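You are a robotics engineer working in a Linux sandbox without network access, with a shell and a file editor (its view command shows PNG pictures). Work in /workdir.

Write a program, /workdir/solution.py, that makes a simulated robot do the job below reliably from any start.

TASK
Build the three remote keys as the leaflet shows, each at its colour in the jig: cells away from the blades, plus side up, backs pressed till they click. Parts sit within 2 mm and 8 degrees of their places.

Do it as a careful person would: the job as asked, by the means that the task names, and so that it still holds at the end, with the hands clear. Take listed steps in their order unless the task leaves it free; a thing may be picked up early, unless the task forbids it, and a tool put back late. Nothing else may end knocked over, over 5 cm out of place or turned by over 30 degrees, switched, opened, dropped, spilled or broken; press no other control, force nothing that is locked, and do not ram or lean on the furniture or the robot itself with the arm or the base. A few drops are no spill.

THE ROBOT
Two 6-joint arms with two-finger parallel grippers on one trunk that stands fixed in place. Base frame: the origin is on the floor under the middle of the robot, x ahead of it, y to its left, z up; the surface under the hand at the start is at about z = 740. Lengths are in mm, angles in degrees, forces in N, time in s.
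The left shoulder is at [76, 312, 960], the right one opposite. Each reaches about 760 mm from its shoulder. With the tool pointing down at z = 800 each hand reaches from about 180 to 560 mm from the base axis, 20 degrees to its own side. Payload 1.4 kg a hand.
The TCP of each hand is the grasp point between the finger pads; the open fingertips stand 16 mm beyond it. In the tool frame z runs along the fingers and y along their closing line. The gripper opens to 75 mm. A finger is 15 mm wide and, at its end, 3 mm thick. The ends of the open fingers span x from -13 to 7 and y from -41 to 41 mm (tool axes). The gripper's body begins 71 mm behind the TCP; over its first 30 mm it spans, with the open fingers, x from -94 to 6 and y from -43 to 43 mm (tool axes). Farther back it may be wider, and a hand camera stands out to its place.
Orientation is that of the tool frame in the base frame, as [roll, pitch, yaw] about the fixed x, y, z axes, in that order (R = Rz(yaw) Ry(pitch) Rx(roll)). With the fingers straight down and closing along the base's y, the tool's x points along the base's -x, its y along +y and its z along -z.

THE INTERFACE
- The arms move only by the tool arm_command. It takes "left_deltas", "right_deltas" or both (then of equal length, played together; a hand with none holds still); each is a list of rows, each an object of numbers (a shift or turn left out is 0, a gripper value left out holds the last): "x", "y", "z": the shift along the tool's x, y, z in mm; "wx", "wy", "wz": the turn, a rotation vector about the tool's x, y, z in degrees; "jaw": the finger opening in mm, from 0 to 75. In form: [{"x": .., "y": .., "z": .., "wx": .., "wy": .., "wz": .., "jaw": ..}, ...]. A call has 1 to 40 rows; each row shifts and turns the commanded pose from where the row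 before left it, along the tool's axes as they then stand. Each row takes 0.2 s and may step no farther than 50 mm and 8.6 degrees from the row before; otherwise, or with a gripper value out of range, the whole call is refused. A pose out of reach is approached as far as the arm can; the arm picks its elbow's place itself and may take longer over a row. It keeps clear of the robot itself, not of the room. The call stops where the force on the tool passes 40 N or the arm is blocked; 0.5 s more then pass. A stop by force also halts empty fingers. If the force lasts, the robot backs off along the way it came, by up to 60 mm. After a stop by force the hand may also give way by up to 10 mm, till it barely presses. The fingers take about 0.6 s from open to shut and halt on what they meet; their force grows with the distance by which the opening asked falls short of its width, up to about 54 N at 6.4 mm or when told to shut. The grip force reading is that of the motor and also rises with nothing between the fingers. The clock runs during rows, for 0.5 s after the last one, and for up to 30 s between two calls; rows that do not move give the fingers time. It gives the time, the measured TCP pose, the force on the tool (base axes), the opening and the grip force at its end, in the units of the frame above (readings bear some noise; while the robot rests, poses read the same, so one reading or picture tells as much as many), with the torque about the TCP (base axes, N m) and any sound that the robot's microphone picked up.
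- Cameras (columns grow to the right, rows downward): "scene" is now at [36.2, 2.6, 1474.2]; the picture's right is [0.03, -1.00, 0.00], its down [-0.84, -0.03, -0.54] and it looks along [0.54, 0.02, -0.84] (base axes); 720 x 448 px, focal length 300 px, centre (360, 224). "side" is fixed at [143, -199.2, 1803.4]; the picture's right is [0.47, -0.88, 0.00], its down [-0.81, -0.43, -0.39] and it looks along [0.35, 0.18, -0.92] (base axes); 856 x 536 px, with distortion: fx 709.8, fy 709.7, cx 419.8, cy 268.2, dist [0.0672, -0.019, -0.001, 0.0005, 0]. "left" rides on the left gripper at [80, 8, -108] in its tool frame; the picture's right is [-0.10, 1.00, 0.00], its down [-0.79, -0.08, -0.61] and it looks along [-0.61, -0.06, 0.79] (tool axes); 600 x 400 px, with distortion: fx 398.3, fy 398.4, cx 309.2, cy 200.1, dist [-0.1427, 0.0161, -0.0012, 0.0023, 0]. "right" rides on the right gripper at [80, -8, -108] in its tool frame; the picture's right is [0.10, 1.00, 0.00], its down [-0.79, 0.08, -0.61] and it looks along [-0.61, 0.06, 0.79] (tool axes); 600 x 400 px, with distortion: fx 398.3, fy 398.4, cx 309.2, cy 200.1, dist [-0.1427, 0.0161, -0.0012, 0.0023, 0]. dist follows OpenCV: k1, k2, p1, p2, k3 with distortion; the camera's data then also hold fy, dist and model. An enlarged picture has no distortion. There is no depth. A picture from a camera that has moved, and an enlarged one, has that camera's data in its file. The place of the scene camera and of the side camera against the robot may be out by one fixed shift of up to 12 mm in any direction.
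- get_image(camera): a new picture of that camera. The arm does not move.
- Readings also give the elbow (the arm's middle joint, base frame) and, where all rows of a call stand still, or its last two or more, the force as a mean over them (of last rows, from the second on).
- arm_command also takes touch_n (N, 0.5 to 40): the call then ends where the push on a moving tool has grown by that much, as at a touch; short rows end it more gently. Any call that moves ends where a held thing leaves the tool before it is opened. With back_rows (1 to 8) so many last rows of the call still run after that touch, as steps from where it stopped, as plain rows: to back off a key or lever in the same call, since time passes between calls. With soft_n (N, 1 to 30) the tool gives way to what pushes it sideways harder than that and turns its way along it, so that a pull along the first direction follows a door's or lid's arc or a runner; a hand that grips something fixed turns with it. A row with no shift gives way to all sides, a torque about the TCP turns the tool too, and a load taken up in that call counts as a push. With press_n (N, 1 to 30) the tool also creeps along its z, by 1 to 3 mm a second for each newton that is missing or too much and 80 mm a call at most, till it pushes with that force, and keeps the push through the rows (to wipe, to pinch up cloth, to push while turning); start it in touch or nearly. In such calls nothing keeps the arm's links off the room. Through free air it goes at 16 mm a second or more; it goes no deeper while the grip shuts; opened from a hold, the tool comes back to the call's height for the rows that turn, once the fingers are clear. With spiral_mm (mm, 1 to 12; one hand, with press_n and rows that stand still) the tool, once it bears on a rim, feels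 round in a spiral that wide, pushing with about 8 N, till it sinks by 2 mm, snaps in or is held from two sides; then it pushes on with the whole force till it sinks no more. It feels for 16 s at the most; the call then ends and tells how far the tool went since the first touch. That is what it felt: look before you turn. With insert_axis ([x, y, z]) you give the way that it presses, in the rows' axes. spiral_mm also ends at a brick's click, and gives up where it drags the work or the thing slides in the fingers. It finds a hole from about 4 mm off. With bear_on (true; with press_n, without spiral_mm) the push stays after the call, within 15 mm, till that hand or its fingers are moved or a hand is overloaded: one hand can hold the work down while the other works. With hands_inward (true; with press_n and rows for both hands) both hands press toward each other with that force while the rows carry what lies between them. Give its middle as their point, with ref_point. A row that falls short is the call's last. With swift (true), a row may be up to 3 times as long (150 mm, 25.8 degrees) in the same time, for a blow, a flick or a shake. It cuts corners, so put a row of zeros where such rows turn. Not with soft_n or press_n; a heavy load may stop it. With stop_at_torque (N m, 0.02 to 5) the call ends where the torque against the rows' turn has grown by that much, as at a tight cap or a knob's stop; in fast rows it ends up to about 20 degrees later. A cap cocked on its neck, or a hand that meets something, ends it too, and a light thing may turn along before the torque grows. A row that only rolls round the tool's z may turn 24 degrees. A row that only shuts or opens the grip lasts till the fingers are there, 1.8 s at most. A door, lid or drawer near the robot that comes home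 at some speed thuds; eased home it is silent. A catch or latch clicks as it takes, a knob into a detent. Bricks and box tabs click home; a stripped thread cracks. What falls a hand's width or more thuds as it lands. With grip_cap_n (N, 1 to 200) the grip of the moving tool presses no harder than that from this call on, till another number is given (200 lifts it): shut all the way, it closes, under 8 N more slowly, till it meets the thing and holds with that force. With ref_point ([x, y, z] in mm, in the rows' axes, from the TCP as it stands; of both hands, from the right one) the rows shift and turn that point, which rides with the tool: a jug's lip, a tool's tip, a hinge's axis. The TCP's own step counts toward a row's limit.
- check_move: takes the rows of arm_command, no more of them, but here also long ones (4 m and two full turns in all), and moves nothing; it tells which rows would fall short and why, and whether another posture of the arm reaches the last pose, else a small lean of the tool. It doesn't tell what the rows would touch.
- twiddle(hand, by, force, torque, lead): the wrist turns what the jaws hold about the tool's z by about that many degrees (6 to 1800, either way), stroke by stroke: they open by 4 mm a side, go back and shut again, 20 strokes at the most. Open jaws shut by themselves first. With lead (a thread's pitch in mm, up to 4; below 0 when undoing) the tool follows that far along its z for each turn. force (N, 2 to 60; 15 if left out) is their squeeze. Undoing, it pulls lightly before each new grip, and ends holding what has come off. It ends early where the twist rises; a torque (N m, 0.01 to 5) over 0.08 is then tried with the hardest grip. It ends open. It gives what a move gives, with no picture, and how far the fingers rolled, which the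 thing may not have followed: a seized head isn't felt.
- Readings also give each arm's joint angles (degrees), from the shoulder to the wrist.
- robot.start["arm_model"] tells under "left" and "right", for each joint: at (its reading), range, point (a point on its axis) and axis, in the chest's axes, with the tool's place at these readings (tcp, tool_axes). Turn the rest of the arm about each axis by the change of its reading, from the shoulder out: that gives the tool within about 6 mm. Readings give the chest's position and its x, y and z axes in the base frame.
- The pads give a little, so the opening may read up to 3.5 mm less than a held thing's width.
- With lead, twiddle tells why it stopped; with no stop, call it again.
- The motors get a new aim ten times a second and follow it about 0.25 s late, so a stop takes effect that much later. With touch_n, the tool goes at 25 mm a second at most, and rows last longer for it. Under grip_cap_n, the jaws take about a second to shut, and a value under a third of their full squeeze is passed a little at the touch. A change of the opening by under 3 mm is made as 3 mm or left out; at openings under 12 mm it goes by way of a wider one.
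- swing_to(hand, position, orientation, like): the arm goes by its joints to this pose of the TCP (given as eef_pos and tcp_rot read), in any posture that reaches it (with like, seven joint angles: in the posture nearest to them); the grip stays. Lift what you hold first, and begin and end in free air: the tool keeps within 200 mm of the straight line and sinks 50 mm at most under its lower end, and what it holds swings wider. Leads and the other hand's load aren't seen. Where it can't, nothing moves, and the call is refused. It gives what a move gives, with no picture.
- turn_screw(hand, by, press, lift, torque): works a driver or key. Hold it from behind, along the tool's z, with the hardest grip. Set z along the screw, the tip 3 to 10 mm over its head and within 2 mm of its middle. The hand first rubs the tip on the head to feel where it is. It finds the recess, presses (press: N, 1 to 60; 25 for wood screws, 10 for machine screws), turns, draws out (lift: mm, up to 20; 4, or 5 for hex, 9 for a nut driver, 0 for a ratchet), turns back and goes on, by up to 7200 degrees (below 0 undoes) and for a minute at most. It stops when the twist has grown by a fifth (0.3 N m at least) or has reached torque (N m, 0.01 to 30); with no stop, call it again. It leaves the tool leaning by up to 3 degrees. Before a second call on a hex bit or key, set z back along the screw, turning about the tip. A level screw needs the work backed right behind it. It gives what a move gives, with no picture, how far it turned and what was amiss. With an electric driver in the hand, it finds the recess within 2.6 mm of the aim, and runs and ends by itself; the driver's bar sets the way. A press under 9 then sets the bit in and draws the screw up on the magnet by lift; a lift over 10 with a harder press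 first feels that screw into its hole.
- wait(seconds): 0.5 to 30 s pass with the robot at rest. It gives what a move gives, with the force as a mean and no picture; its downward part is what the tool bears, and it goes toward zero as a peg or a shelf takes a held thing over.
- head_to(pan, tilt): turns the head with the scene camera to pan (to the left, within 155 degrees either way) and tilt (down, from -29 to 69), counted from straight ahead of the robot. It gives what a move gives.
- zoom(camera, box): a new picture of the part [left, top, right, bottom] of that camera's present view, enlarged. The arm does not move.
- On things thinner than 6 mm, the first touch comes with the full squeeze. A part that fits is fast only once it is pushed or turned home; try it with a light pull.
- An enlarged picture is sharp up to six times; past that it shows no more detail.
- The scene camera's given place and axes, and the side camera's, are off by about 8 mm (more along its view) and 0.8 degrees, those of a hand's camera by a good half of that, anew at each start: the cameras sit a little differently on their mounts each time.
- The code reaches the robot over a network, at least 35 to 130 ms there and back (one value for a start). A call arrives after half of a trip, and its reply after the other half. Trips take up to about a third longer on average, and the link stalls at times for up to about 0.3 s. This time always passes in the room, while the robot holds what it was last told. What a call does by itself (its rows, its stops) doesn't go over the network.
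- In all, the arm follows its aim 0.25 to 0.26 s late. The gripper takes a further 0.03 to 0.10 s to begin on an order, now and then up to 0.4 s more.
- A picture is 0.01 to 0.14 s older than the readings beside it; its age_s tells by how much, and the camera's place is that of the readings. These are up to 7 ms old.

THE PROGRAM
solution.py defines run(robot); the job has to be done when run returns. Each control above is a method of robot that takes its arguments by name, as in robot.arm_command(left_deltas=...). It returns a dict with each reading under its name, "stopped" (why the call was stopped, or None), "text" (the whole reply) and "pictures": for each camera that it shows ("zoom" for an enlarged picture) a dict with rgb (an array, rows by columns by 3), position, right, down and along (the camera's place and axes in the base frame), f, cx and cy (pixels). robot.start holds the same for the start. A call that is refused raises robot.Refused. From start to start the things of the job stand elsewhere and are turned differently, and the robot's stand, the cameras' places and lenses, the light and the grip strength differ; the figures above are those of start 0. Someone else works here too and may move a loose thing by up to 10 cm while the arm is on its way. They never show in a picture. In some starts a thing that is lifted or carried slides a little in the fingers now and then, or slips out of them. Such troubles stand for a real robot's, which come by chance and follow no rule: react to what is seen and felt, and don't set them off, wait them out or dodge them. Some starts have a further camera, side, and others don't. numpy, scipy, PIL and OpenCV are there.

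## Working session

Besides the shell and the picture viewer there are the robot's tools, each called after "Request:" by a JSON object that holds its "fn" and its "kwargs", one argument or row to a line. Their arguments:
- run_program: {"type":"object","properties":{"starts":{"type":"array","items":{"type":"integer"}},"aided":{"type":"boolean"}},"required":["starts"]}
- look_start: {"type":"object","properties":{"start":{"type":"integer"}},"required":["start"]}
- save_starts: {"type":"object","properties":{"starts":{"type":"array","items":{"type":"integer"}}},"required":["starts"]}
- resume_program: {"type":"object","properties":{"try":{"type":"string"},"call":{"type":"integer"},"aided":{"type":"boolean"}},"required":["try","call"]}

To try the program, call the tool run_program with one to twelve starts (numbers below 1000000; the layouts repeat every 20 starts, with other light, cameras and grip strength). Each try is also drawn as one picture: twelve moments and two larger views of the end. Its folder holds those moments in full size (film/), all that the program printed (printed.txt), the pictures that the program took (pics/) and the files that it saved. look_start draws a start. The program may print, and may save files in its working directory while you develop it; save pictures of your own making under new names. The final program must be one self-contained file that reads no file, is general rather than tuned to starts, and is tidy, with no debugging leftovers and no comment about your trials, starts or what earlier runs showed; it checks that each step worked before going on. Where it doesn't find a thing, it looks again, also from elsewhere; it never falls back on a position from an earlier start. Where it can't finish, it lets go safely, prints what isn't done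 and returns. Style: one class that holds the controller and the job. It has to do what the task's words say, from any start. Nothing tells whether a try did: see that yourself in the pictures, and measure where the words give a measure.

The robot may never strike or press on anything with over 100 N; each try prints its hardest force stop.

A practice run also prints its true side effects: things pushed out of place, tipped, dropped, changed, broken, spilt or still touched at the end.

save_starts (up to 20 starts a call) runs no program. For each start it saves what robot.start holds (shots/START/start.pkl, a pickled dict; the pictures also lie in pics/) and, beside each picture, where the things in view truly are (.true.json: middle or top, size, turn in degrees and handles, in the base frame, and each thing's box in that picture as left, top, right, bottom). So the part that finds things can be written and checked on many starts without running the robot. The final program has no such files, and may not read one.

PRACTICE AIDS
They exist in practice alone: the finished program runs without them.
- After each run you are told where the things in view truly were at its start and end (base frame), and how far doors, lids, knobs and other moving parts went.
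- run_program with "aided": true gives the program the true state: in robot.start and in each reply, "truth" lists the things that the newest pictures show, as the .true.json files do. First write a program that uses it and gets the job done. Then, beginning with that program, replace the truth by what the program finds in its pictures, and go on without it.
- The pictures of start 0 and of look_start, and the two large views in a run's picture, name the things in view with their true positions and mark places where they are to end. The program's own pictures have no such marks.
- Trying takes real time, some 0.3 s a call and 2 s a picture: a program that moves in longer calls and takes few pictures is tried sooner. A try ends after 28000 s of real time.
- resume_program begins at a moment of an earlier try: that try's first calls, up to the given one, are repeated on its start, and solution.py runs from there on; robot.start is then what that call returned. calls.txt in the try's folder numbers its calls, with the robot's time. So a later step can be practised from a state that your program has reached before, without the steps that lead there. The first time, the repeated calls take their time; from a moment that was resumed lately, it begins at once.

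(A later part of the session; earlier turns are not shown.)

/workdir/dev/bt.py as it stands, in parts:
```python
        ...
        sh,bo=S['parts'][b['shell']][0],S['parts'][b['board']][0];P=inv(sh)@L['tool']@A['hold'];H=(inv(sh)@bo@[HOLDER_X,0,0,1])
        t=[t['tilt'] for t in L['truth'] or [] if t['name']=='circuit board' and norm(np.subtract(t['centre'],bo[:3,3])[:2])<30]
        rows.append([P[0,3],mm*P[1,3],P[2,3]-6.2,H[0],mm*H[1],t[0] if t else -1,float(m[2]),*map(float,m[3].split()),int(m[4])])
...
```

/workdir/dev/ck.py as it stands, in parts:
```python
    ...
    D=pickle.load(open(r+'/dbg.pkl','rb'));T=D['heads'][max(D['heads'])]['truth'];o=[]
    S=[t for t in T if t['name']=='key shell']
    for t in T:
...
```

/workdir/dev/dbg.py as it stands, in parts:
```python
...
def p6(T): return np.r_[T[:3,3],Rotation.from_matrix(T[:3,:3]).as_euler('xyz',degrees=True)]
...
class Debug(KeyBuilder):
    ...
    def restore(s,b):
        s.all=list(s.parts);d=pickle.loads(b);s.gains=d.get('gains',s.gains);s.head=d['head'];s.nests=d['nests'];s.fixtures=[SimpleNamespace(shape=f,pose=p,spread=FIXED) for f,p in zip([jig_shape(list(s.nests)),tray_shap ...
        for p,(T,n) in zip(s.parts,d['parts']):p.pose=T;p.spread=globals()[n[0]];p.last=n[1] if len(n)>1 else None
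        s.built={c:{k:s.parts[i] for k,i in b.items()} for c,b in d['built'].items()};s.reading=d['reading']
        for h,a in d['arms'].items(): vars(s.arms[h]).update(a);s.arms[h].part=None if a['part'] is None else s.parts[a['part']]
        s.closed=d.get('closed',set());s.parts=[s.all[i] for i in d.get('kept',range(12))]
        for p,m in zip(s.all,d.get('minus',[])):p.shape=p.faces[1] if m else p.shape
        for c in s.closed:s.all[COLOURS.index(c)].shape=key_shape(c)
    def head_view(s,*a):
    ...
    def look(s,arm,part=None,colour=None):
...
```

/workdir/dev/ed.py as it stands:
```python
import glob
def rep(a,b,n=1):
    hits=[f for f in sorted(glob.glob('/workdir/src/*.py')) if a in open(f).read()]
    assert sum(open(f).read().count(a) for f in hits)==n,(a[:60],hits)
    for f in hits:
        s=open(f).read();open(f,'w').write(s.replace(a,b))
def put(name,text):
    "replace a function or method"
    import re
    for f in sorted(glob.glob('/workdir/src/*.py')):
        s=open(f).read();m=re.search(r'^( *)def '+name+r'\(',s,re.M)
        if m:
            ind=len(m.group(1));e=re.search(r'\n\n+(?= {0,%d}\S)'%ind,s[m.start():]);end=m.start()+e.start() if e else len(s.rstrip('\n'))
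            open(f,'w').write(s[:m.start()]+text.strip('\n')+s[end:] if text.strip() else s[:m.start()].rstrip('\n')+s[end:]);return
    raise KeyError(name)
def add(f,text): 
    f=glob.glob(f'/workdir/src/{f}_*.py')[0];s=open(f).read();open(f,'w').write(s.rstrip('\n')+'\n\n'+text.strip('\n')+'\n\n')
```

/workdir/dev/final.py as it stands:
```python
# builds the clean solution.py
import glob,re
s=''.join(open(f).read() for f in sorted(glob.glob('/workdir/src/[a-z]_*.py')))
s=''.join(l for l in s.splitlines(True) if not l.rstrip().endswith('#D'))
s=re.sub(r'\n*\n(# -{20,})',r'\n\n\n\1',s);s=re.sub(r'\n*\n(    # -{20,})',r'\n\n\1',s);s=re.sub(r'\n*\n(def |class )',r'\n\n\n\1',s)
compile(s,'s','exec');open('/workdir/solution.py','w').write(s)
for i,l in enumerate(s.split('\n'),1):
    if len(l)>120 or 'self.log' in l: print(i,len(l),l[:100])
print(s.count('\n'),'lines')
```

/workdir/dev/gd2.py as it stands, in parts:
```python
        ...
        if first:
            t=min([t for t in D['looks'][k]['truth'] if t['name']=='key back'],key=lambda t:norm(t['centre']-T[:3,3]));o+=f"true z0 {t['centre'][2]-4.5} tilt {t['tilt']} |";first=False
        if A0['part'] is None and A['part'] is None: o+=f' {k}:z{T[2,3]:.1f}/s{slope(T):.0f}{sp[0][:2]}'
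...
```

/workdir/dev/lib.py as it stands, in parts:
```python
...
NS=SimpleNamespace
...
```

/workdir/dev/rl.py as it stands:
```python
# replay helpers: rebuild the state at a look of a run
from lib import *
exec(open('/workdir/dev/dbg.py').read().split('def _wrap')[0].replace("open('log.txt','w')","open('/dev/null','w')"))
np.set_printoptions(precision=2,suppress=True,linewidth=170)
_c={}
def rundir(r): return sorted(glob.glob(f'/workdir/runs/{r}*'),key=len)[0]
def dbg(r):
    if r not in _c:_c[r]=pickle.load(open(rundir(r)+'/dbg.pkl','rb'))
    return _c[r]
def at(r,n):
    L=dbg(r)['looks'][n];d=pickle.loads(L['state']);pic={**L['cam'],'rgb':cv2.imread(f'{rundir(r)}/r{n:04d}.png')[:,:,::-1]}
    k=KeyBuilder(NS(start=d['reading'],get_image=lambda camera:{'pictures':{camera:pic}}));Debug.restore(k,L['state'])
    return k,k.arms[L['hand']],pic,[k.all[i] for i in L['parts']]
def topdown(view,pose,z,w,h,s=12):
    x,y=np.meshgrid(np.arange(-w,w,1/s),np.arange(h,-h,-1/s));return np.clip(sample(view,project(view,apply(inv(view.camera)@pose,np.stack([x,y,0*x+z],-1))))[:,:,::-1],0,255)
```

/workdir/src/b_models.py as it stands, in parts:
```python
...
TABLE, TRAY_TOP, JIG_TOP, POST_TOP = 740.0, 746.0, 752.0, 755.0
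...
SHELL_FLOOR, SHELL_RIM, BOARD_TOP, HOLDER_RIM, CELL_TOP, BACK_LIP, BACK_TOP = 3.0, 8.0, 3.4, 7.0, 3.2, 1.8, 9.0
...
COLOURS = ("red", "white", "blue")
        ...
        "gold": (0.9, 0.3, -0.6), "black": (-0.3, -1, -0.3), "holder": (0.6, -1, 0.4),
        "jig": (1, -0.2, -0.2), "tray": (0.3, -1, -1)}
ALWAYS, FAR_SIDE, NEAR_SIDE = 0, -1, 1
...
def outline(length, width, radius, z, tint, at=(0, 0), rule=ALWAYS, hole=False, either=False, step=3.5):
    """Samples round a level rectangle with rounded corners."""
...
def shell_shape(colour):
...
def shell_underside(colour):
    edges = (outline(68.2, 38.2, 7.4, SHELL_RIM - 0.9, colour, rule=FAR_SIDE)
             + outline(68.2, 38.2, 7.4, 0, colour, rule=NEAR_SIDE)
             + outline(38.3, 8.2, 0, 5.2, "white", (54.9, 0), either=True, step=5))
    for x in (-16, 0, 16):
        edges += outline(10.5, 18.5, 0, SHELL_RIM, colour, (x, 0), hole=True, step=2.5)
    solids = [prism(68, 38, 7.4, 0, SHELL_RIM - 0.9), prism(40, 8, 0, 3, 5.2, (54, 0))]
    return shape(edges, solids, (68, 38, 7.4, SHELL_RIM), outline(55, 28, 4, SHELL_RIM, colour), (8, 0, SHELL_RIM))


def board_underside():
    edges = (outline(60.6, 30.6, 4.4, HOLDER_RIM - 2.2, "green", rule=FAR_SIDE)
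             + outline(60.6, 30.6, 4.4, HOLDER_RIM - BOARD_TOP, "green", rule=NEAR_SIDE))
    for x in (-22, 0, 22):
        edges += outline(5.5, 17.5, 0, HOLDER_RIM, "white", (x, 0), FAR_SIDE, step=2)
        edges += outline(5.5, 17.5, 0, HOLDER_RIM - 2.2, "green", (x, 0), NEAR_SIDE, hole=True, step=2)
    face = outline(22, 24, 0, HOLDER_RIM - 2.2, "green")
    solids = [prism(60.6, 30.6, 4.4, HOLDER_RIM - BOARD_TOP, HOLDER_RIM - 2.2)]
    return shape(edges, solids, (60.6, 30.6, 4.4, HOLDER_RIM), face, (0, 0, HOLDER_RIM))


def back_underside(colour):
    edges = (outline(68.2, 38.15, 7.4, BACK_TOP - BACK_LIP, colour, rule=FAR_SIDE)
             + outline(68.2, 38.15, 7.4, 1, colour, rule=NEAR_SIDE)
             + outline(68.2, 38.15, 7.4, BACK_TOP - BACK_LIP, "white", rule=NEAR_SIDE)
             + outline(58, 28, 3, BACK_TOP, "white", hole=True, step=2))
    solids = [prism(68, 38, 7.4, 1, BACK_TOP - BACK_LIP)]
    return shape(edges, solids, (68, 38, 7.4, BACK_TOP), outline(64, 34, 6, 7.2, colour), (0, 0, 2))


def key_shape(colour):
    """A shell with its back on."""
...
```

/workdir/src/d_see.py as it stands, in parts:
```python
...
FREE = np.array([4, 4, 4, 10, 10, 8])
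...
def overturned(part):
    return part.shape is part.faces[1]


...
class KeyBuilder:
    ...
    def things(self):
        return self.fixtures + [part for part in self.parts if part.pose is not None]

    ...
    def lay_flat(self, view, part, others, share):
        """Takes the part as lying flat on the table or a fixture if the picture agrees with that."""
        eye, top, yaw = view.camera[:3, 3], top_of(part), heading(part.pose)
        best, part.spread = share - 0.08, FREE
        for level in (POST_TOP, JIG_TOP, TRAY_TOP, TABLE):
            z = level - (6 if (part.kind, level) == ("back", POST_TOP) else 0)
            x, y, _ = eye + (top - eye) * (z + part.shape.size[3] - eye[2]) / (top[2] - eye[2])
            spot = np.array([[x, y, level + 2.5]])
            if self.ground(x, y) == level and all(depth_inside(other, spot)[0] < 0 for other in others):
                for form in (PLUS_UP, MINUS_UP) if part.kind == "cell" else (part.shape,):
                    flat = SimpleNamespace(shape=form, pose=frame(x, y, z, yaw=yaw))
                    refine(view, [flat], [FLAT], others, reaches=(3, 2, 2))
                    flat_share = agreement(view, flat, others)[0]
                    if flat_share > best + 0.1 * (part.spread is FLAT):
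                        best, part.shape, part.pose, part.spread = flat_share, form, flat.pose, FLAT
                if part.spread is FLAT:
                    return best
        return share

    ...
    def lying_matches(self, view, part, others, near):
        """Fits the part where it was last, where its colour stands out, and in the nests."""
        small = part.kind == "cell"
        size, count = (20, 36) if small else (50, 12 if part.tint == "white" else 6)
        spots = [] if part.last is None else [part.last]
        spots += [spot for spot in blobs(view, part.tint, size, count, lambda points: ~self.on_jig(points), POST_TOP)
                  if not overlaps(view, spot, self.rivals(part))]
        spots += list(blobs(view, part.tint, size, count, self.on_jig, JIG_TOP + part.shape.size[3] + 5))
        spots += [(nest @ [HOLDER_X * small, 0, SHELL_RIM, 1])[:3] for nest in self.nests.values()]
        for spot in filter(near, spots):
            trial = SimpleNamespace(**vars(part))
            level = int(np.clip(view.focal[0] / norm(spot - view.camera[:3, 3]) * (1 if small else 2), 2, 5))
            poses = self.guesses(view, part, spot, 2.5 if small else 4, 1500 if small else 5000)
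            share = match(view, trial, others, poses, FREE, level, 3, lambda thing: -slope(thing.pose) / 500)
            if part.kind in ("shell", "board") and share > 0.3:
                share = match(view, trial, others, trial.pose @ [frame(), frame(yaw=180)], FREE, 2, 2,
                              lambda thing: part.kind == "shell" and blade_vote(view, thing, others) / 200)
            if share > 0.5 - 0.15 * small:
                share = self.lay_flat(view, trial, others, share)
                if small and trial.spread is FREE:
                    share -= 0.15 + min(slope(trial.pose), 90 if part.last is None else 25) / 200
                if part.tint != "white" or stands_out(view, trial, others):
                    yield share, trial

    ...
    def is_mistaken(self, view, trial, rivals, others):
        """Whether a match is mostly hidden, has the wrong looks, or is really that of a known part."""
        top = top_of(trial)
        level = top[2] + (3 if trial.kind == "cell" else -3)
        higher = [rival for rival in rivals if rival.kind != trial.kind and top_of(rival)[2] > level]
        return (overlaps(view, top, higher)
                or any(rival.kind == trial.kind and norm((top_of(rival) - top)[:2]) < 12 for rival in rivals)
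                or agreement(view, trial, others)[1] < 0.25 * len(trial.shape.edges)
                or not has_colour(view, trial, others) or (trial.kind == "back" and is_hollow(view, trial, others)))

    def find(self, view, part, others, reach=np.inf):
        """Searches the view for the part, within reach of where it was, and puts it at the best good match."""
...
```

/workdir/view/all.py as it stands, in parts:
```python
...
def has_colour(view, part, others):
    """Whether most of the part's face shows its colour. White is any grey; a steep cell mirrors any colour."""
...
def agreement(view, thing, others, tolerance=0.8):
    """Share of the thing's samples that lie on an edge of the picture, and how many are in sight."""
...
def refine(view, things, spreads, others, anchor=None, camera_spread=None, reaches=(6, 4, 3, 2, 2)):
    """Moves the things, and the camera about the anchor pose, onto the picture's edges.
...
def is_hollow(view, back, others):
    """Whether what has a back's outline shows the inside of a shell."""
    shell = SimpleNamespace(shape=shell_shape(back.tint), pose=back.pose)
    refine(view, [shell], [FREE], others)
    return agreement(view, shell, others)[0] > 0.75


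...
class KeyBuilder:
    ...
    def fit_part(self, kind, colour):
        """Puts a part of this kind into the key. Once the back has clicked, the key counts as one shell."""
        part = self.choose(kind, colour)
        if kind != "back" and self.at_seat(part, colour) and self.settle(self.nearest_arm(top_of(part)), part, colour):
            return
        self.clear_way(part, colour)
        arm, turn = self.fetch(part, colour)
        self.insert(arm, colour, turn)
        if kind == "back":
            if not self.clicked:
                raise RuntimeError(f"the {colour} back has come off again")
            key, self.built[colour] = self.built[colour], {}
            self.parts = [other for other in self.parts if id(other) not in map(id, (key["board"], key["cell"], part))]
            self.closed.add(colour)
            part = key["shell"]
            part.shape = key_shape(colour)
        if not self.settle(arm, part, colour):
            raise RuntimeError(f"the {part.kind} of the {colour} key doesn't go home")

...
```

View /workdir/view/a.png

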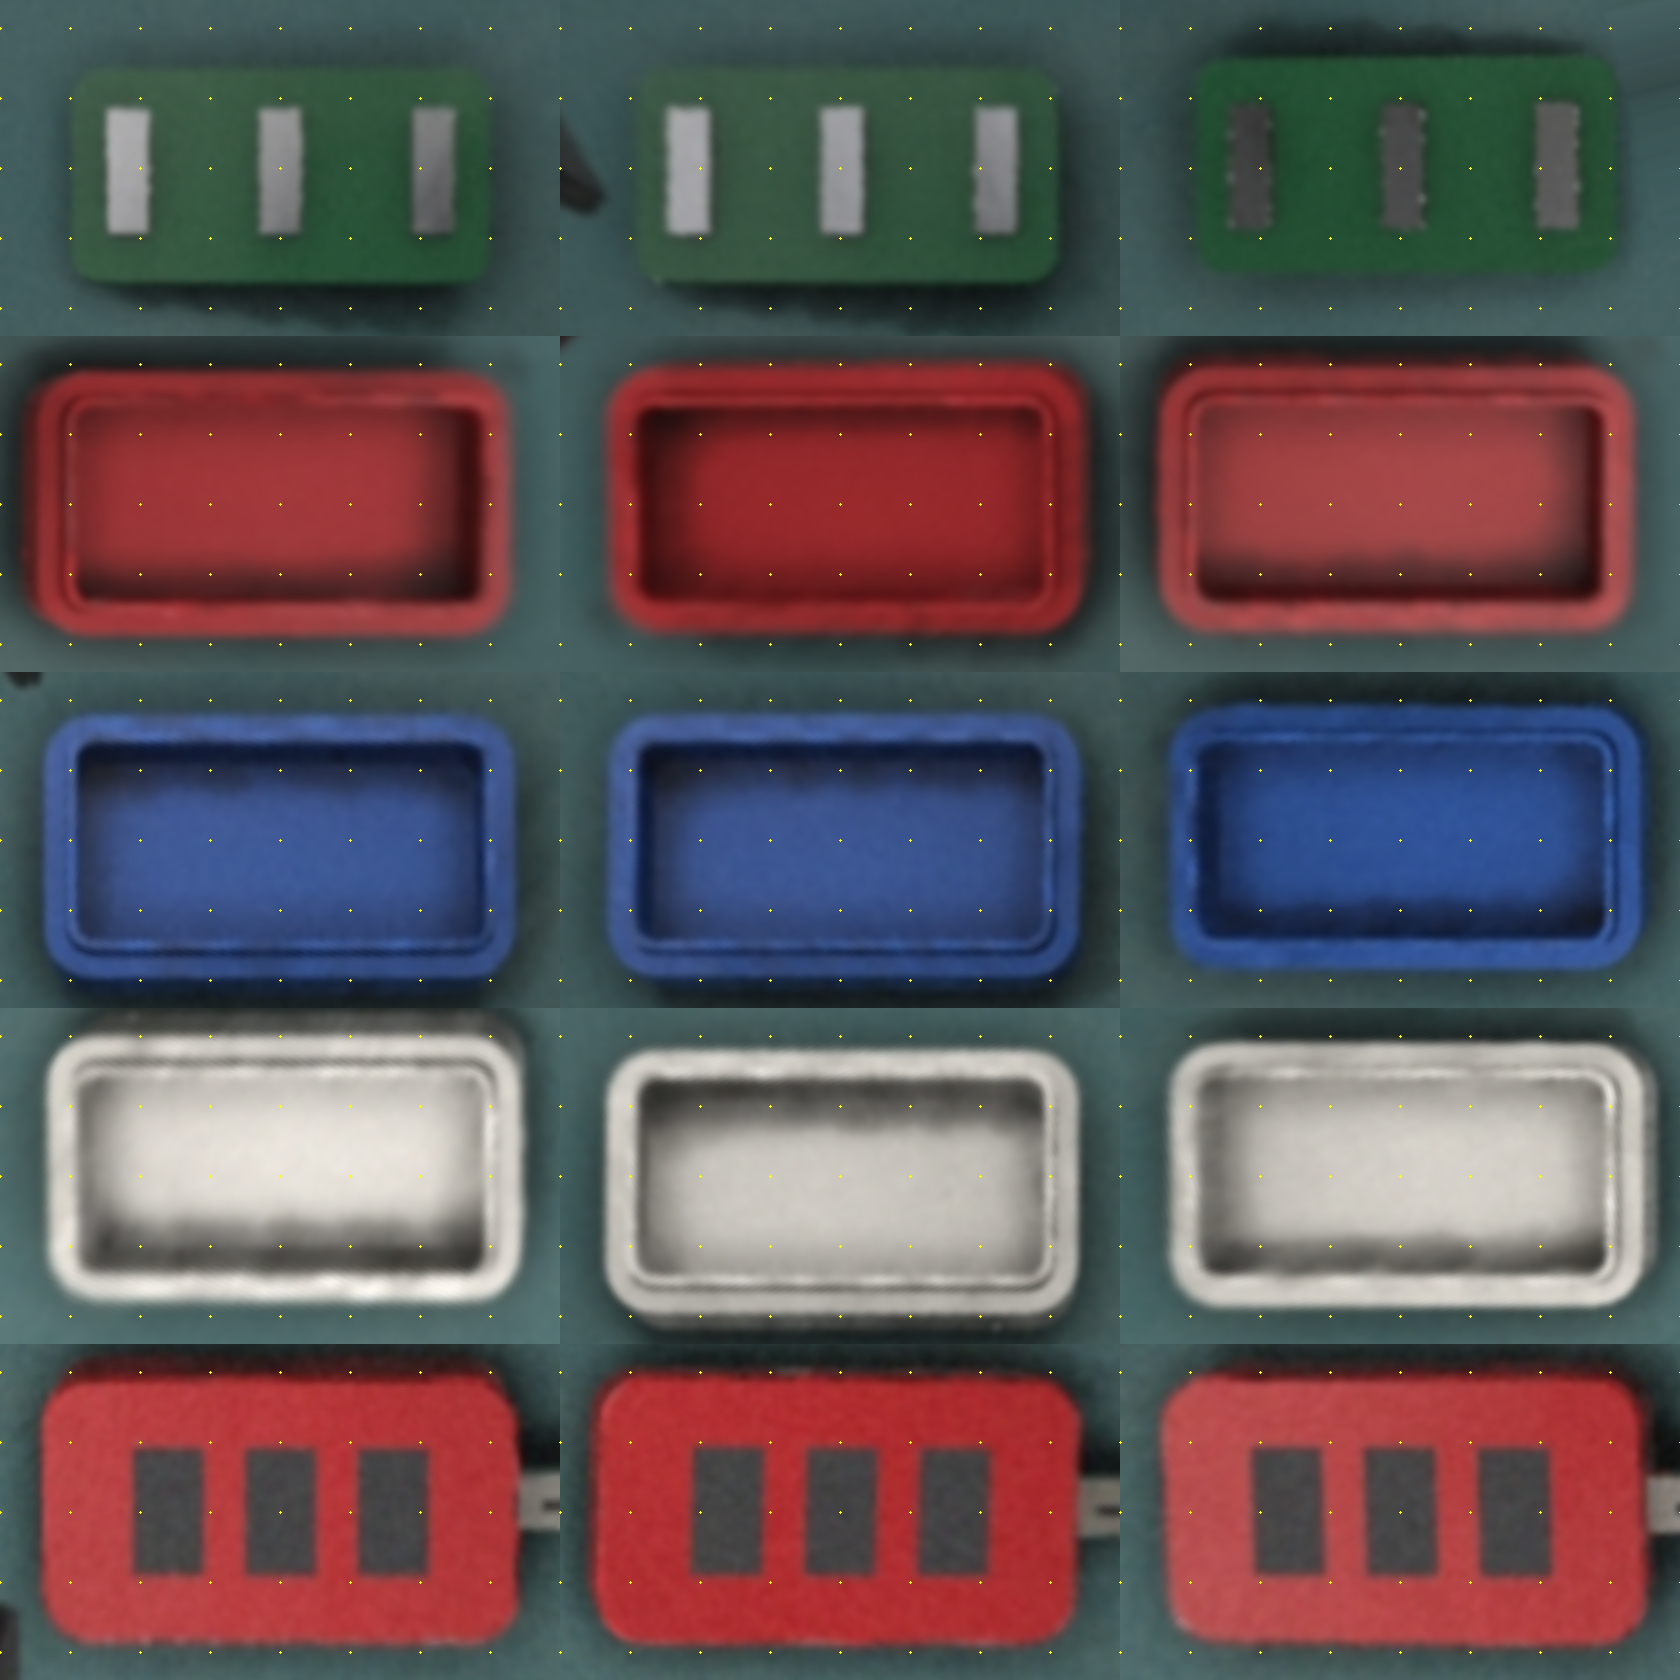

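```bash
cd /workdir/dev && cat > e1.py <<'E'
from ed import *
rep('''(outline(68.2, 38.2, 7.4, SHELL_RIM - 0.9, colour, rule=FAR_SIDE)''','''(outline(68.2, 38.2, 7.4, SHELL_RIM - 0.5, colour, rule=FAR_SIDE)''')
rep('outline(10.5, 18.5, 0, SHELL_RIM, colour','outline(10.2, 18.2, 0, SHELL_RIM, colour')
rep('''        edges += outline(5.5, 17.5, 0, HOLDER_RIM, "white", (x, 0), FAR_SIDE, step=2)
        edges += outline(5.5, 17.5, 0, HOLDER_RIM - 2.2, "green", (x, 0), NEAR_SIDE, hole=True, step=2)
''','''        edges += outline(6, 18, 0, HOLDER_RIM, "pad", (x, 0), FAR_SIDE, step=2.5)
        edges += outline(6, 18, 0, HOLDER_RIM - 2.2, "pad", (x, 0), NEAR_SIDE, step=5)
''')
rep('"tray": (0.3, -1, -1)}','"tray": (0.3, -1, -1), "pad": (1, -0.5, 0.8)}')
rep('outline(58, 28, 3, BACK_TOP','outline(58.4, 28.4, 2.6, BACK_TOP')
put('is_hollow','''
def is_lookalike(view, back, others):
    """Whether what has a back's outline shows the details of a shell, or of the back's other face."""
    for form in [shell_shape(back.tint), shell_underside(back.tint), back.faces[1]]:
        rival = SimpleNamespace(shape=form, pose=back.pose)
        refine(view, [rival], [FREE], others)
        if form is not back.shape and agreement(view, rival, others)[0] > 0.75:
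            return True
    return False
''')
rep('''                or not has_colour(view, trial, others) or (trial.kind == "back" and is_hollow(view, trial, others)))''','''                or not has_colour(view, trial, others) or (trial.kind == "back" and is_lookalike(view, trial, others)))''')
rep('''        for spot in filter(near, spots):
            trial = SimpleNamespace(**vars(part))
''','''        faces = [part.shape] if small or part.last is None else part.faces
        for spot, face in product(filter(near, spots), faces):
            trial = SimpleNamespace(**{**vars(part), "shape": face})
''')
rep('''(6 if (part.kind, level) == ("back", POST_TOP) else 0)''','''(6 if (part.kind, level) == ("back", POST_TOP) and not overturned(part) else 0)''')
rep('''            part.shape = key_shape(colour)
''','''            part.shape = key_shape(colour)
            part.faces = part.shape, part.faces[1]
''')
s=open('dbg.py').read()
s=s.replace("for c in s.closed:s.all[COLOURS.index(c)].shape=key_shape(c)","for c in s.closed:p=s.all[COLOURS.index(c)];p.shape=key_shape(c);p.faces=p.shape,p.faces[1]")
open('dbg.py','w').write(s)
E
python3 e1.py; cat > q2.py <<'E'
from rl import *
def hview(r,h):
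    H=dbg(r)['heads'][h];return NS(**H['view'],gradients={},image=np.float32(cv2.imread(f'{rundir(r)}/h{h:04d}.png')[:,:,::-1]))
for r,i,name in (('052_start153',3,'circuit board'),('051_start151',3,'circuit board'),('052_start155',6,'key back'),('052_start156',8,'key back'),('051_start152',7,'key back'),('052_start156',0,'key shell'),('052_start155',2,'key shell'),('052_start153',1,'key shell'),('052_start157',0,'key shell')):
    d=dbg(r);hs=sorted(d['heads']);h=hs[-1] if name=='key shell' else hs[1] if i==3 else hs[-2]
    for n in [n for n in sorted(d['looks']) if n<h][-3:]+[None]:
        if n: k,arm,pic,_=at(r,n);v=k.look(arm);ot=v.others
        else: v=hview(r,h);ot=k.things()
        p=k.all[i];p.pose=None;ot=[o for o in ot if o is not p]
        s=k.find(v,p,ot);o=[]
        if p.pose is not None:
          for f in p.faces+((shell_shape(p.tint),shell_underside(p.tint)) if p.kind=='back' else ()):
            t=NS(shape=f,pose=p.pose);refine(v,[t],[FREE],ot);o.append(agreement(v,t,ot)[0])
        print(r,n,name,'%.2f'%s,overturned(p),p.pose is not None and p6(p.pose),np.array(o))
E
export OMP_NUM_THREADS=1; python3 q2.py
```

```text
052_start153 75 circuit board 0.89 True [ 352.96   67.43  740.49   -0.56   -5.2  -111.24] [0.32 0.9 ]
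052_start153 77 circuit board 0.78 True [ 353.67   67.45  738.74    0.14   -4.96 -111.22] [0.29 0.78]
052_start153 79 circuit board 0.89 True [ 353.01   67.58  740.84    1.75   -6.58 -111.58] [0.2  0.89]
052_start153 None circuit board 0.74 True [ 351.4    66.93  743.76   -1.6    -5.83 -111.62] [0.3  0.75]
051_start151 62 circuit board 0.83 True [ 357.01  -19.33  738.74    0.85    6.75 -131.23] [0.27 0.83]
051_start151 64 circuit board 0.86 True [ 356.32  -19.52  739.76   -0.44    6.51 -131.42] [0.32 0.87]
051_start151 66 circuit board 0.82 True [ 356.41  -19.77  740.16   -1.23    5.86 -131.02] [0.3  0.82]
051_start151 None circuit board 0.88 True [ 355.32  -19.69  742.37   -1.84    5.47 -131.24] [0.29 0.9 ]
052_start155 60 key back 0.90 True [ 333.69    6.58  740.      0.      0.   -121.37] [0.89 0.9  0.51 0.4 ]
052_start155 62 key back 0.86 True [ 333.69    6.67  740.     -0.      0.   -121.27] [0.67 0.87 0.47 0.34]
052_start155 64 key back 0.86 True [ 333.68    6.58  740.      0.      0.   -121.33] [0.63 0.87 0.48 0.38]
052_start155 None key back 0.91 True [333.58   6.61 740.    -0.01  -0.    58.58] [0.79 0.95 0.59 0.38]
052_start156 79 key back 0.96 True [381.73   7.75 740.01  -0.     0.    59.75] [0.75 0.96 0.53 0.39]
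052_start156 81 key back 0.89 True [ 381.69    7.86  740.      0.      0.   -120.3 ] [0.75 0.9  0.51 0.38]
052_start156 83 key back 0.85 True [ 381.79    7.77  740.01    0.     -0.01 -120.28] [0.59 0.92 0.49 0.4 ]
052_start156 None key back 0.92 True [381.72   7.91 740.    -0.    -0.    59.68] [0.79 0.96 0.56 0.38]
051_start152 94 key back 0.94 True [ 365.76   -3.83  740.      0.     -0.   -113.38] [0.79 0.95 0.61 0.46]
051_start152 96 key back 0.98 True [ 365.83   -3.77  740.      0.      0.   -113.4 ] [0.85 0.98 0.56 0.41]
051_start152 98 key back 0.97 True [365.78  -3.9  740.01  -0.     0.    66.63] [0.84 0.98 0.48 0.35]
051_start152 None key back 0.93 True [365.7   -3.73 740.    -0.01  -0.    66.57] [0.82 0.96 0.56 0.39]
052_start156 139 key shell 0.96 True [ 353.82 -105.24  739.99    0.      0.    123.68] [0.5  0.98]
052_start156 141 key shell 0.83 True [ 353.66 -105.27  739.99    0.      0.    123.58] [0.47 0.85]
052_start156 143 key shell 0.85 True [ 353.89 -105.1   739.99    0.     -0.    123.52] [0.36 0.89]
052_start156 None key shell 0.91 True [ 353.75 -104.98  740.      0.     -0.    123.58] [0.38 0.92]
052_start155 123 key shell 0.84 True [ 305.7  -109.44  739.99    0.      0.     89.39] [0.34 0.87]
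052_start155 125 key shell 0.91 True [ 306.   -109.24  739.99   -0.      0.     89.24] [0.5  0.94]
052_start155 127 key shell 0.89 True [ 305.86 -109.24  739.99    0.     -0.     89.3 ] [0.44 0.91]
052_start155 None key shell 0.96 True [ 305.65 -109.18  740.      0.     -0.     89.18] [0.37 0.98]
052_start153 148 key shell 0.95 False [ 373.3  -128.95  739.99   -0.      0.    -60.03] [0.96 0.38]
052_start153 150 key shell 0.00 False False []
052_start153 152 key shell 0.00 False False []
052_start153 None key shell 0.98 False [ 373.3  -128.9   740.     -0.      0.    -60.07] [0.98 0.49]
052_start157 121 key shell 0.95 False [ 398.3  -184.52  740.      0.      0.    -57.89] [0.95 0.44]
052_start157 123 key shell 0.00 False False []
052_start157 125 key shell 0.00 False False []
052_start157 None key shell 0.96 False [ 398.15 -184.31  740.     -0.      0.    -57.97] [0.96 0.41]
```

```bash
cd /workdir && ls src dev && python3 dev/final.py && wc -l solution.py src/*.py && cat dev/mk.py && cat dev/m2.py
```

```text
dev:
base.py
bl.py
bt.py
bv.py
calib1.pkl
calib1.py
calib2.py
calib_core.py
ck.py
cl.py
dbg.py
dr.py
e.py
e1.py
e2.py
e3.py
e4.py
e5.py
e6.py
e7.py
e8.py
e9.py
ed.py
final.py
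final_v1.py
gd.py
gd2.py
hf.py
hp.py
hv.py
kin.py
kin0.py
ks.py
lg
lib.py
m1.py
m2.py
m3.py
m4.py
m5.py
mk.py
mv.py
ov.py
ov2.py
ph.py
ph2.py
pr.py
pr2.py
q1.py
q2.py
rl.py
sheet.py
sm
sv.py
sw.py
t.py
t1.py
t2.py
t3.py
t4.py
t5.py
tr.py
util.py
x.py
x1.py
zz.py

src:
a_geometry.py
b_models.py
c_vision.py
d_see.py
e_arm.py
f_move.py
g_plan.py
h_job.py
z_run.py
1304 126         for x, top, depth, width, turns, direct in GRIPS["plate" if part.kind == "board" and overtur
1817 lines
  1817 solution.py
   103 src/a_geometry.py
   219 src/b_models.py
   275 src/c_vision.py
   348 src/d_see.py
   176 src/e_arm.py
   150 src/f_move.py
    71 src/g_plan.py
   477 src/h_job.py
     3 src/z_run.py
  3639 total
# usage: mk.py MAIN [RUN CALL]  -> builds solution.py with the debugging harness (and a saved state)
import sys,glob,pickle,base64,zlib
s=''.join(open(f).read() for f in sorted(glob.glob('/workdir/src/[a-y]_*.py')))+open('/workdir/dev/dbg.py').read()+open(f'/workdir/dev/{sys.argv[1]}.py').read()
if len(sys.argv)>2:
    d=pickle.load(open(glob.glob(f'/workdir/runs/{sys.argv[2]}*/dbg.pkl')[0],'rb'))
    n=int(sys.argv[3]);d=d['states'][n] if n in d['states'] else d['looks'][n]['state']
    s+=f'\nN0={sys.argv[-1]}\nimport base64,zlib\nSTATE=zlib.decompress(base64.b64decode({base64.b64encode(zlib.compress(d))!r}))\n'
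compile(s,'s','exec');open('/workdir/solution.py','w').write(s)
def main(k):
    k.restore(STATE);k.prepare=lambda:None;k.build()
```

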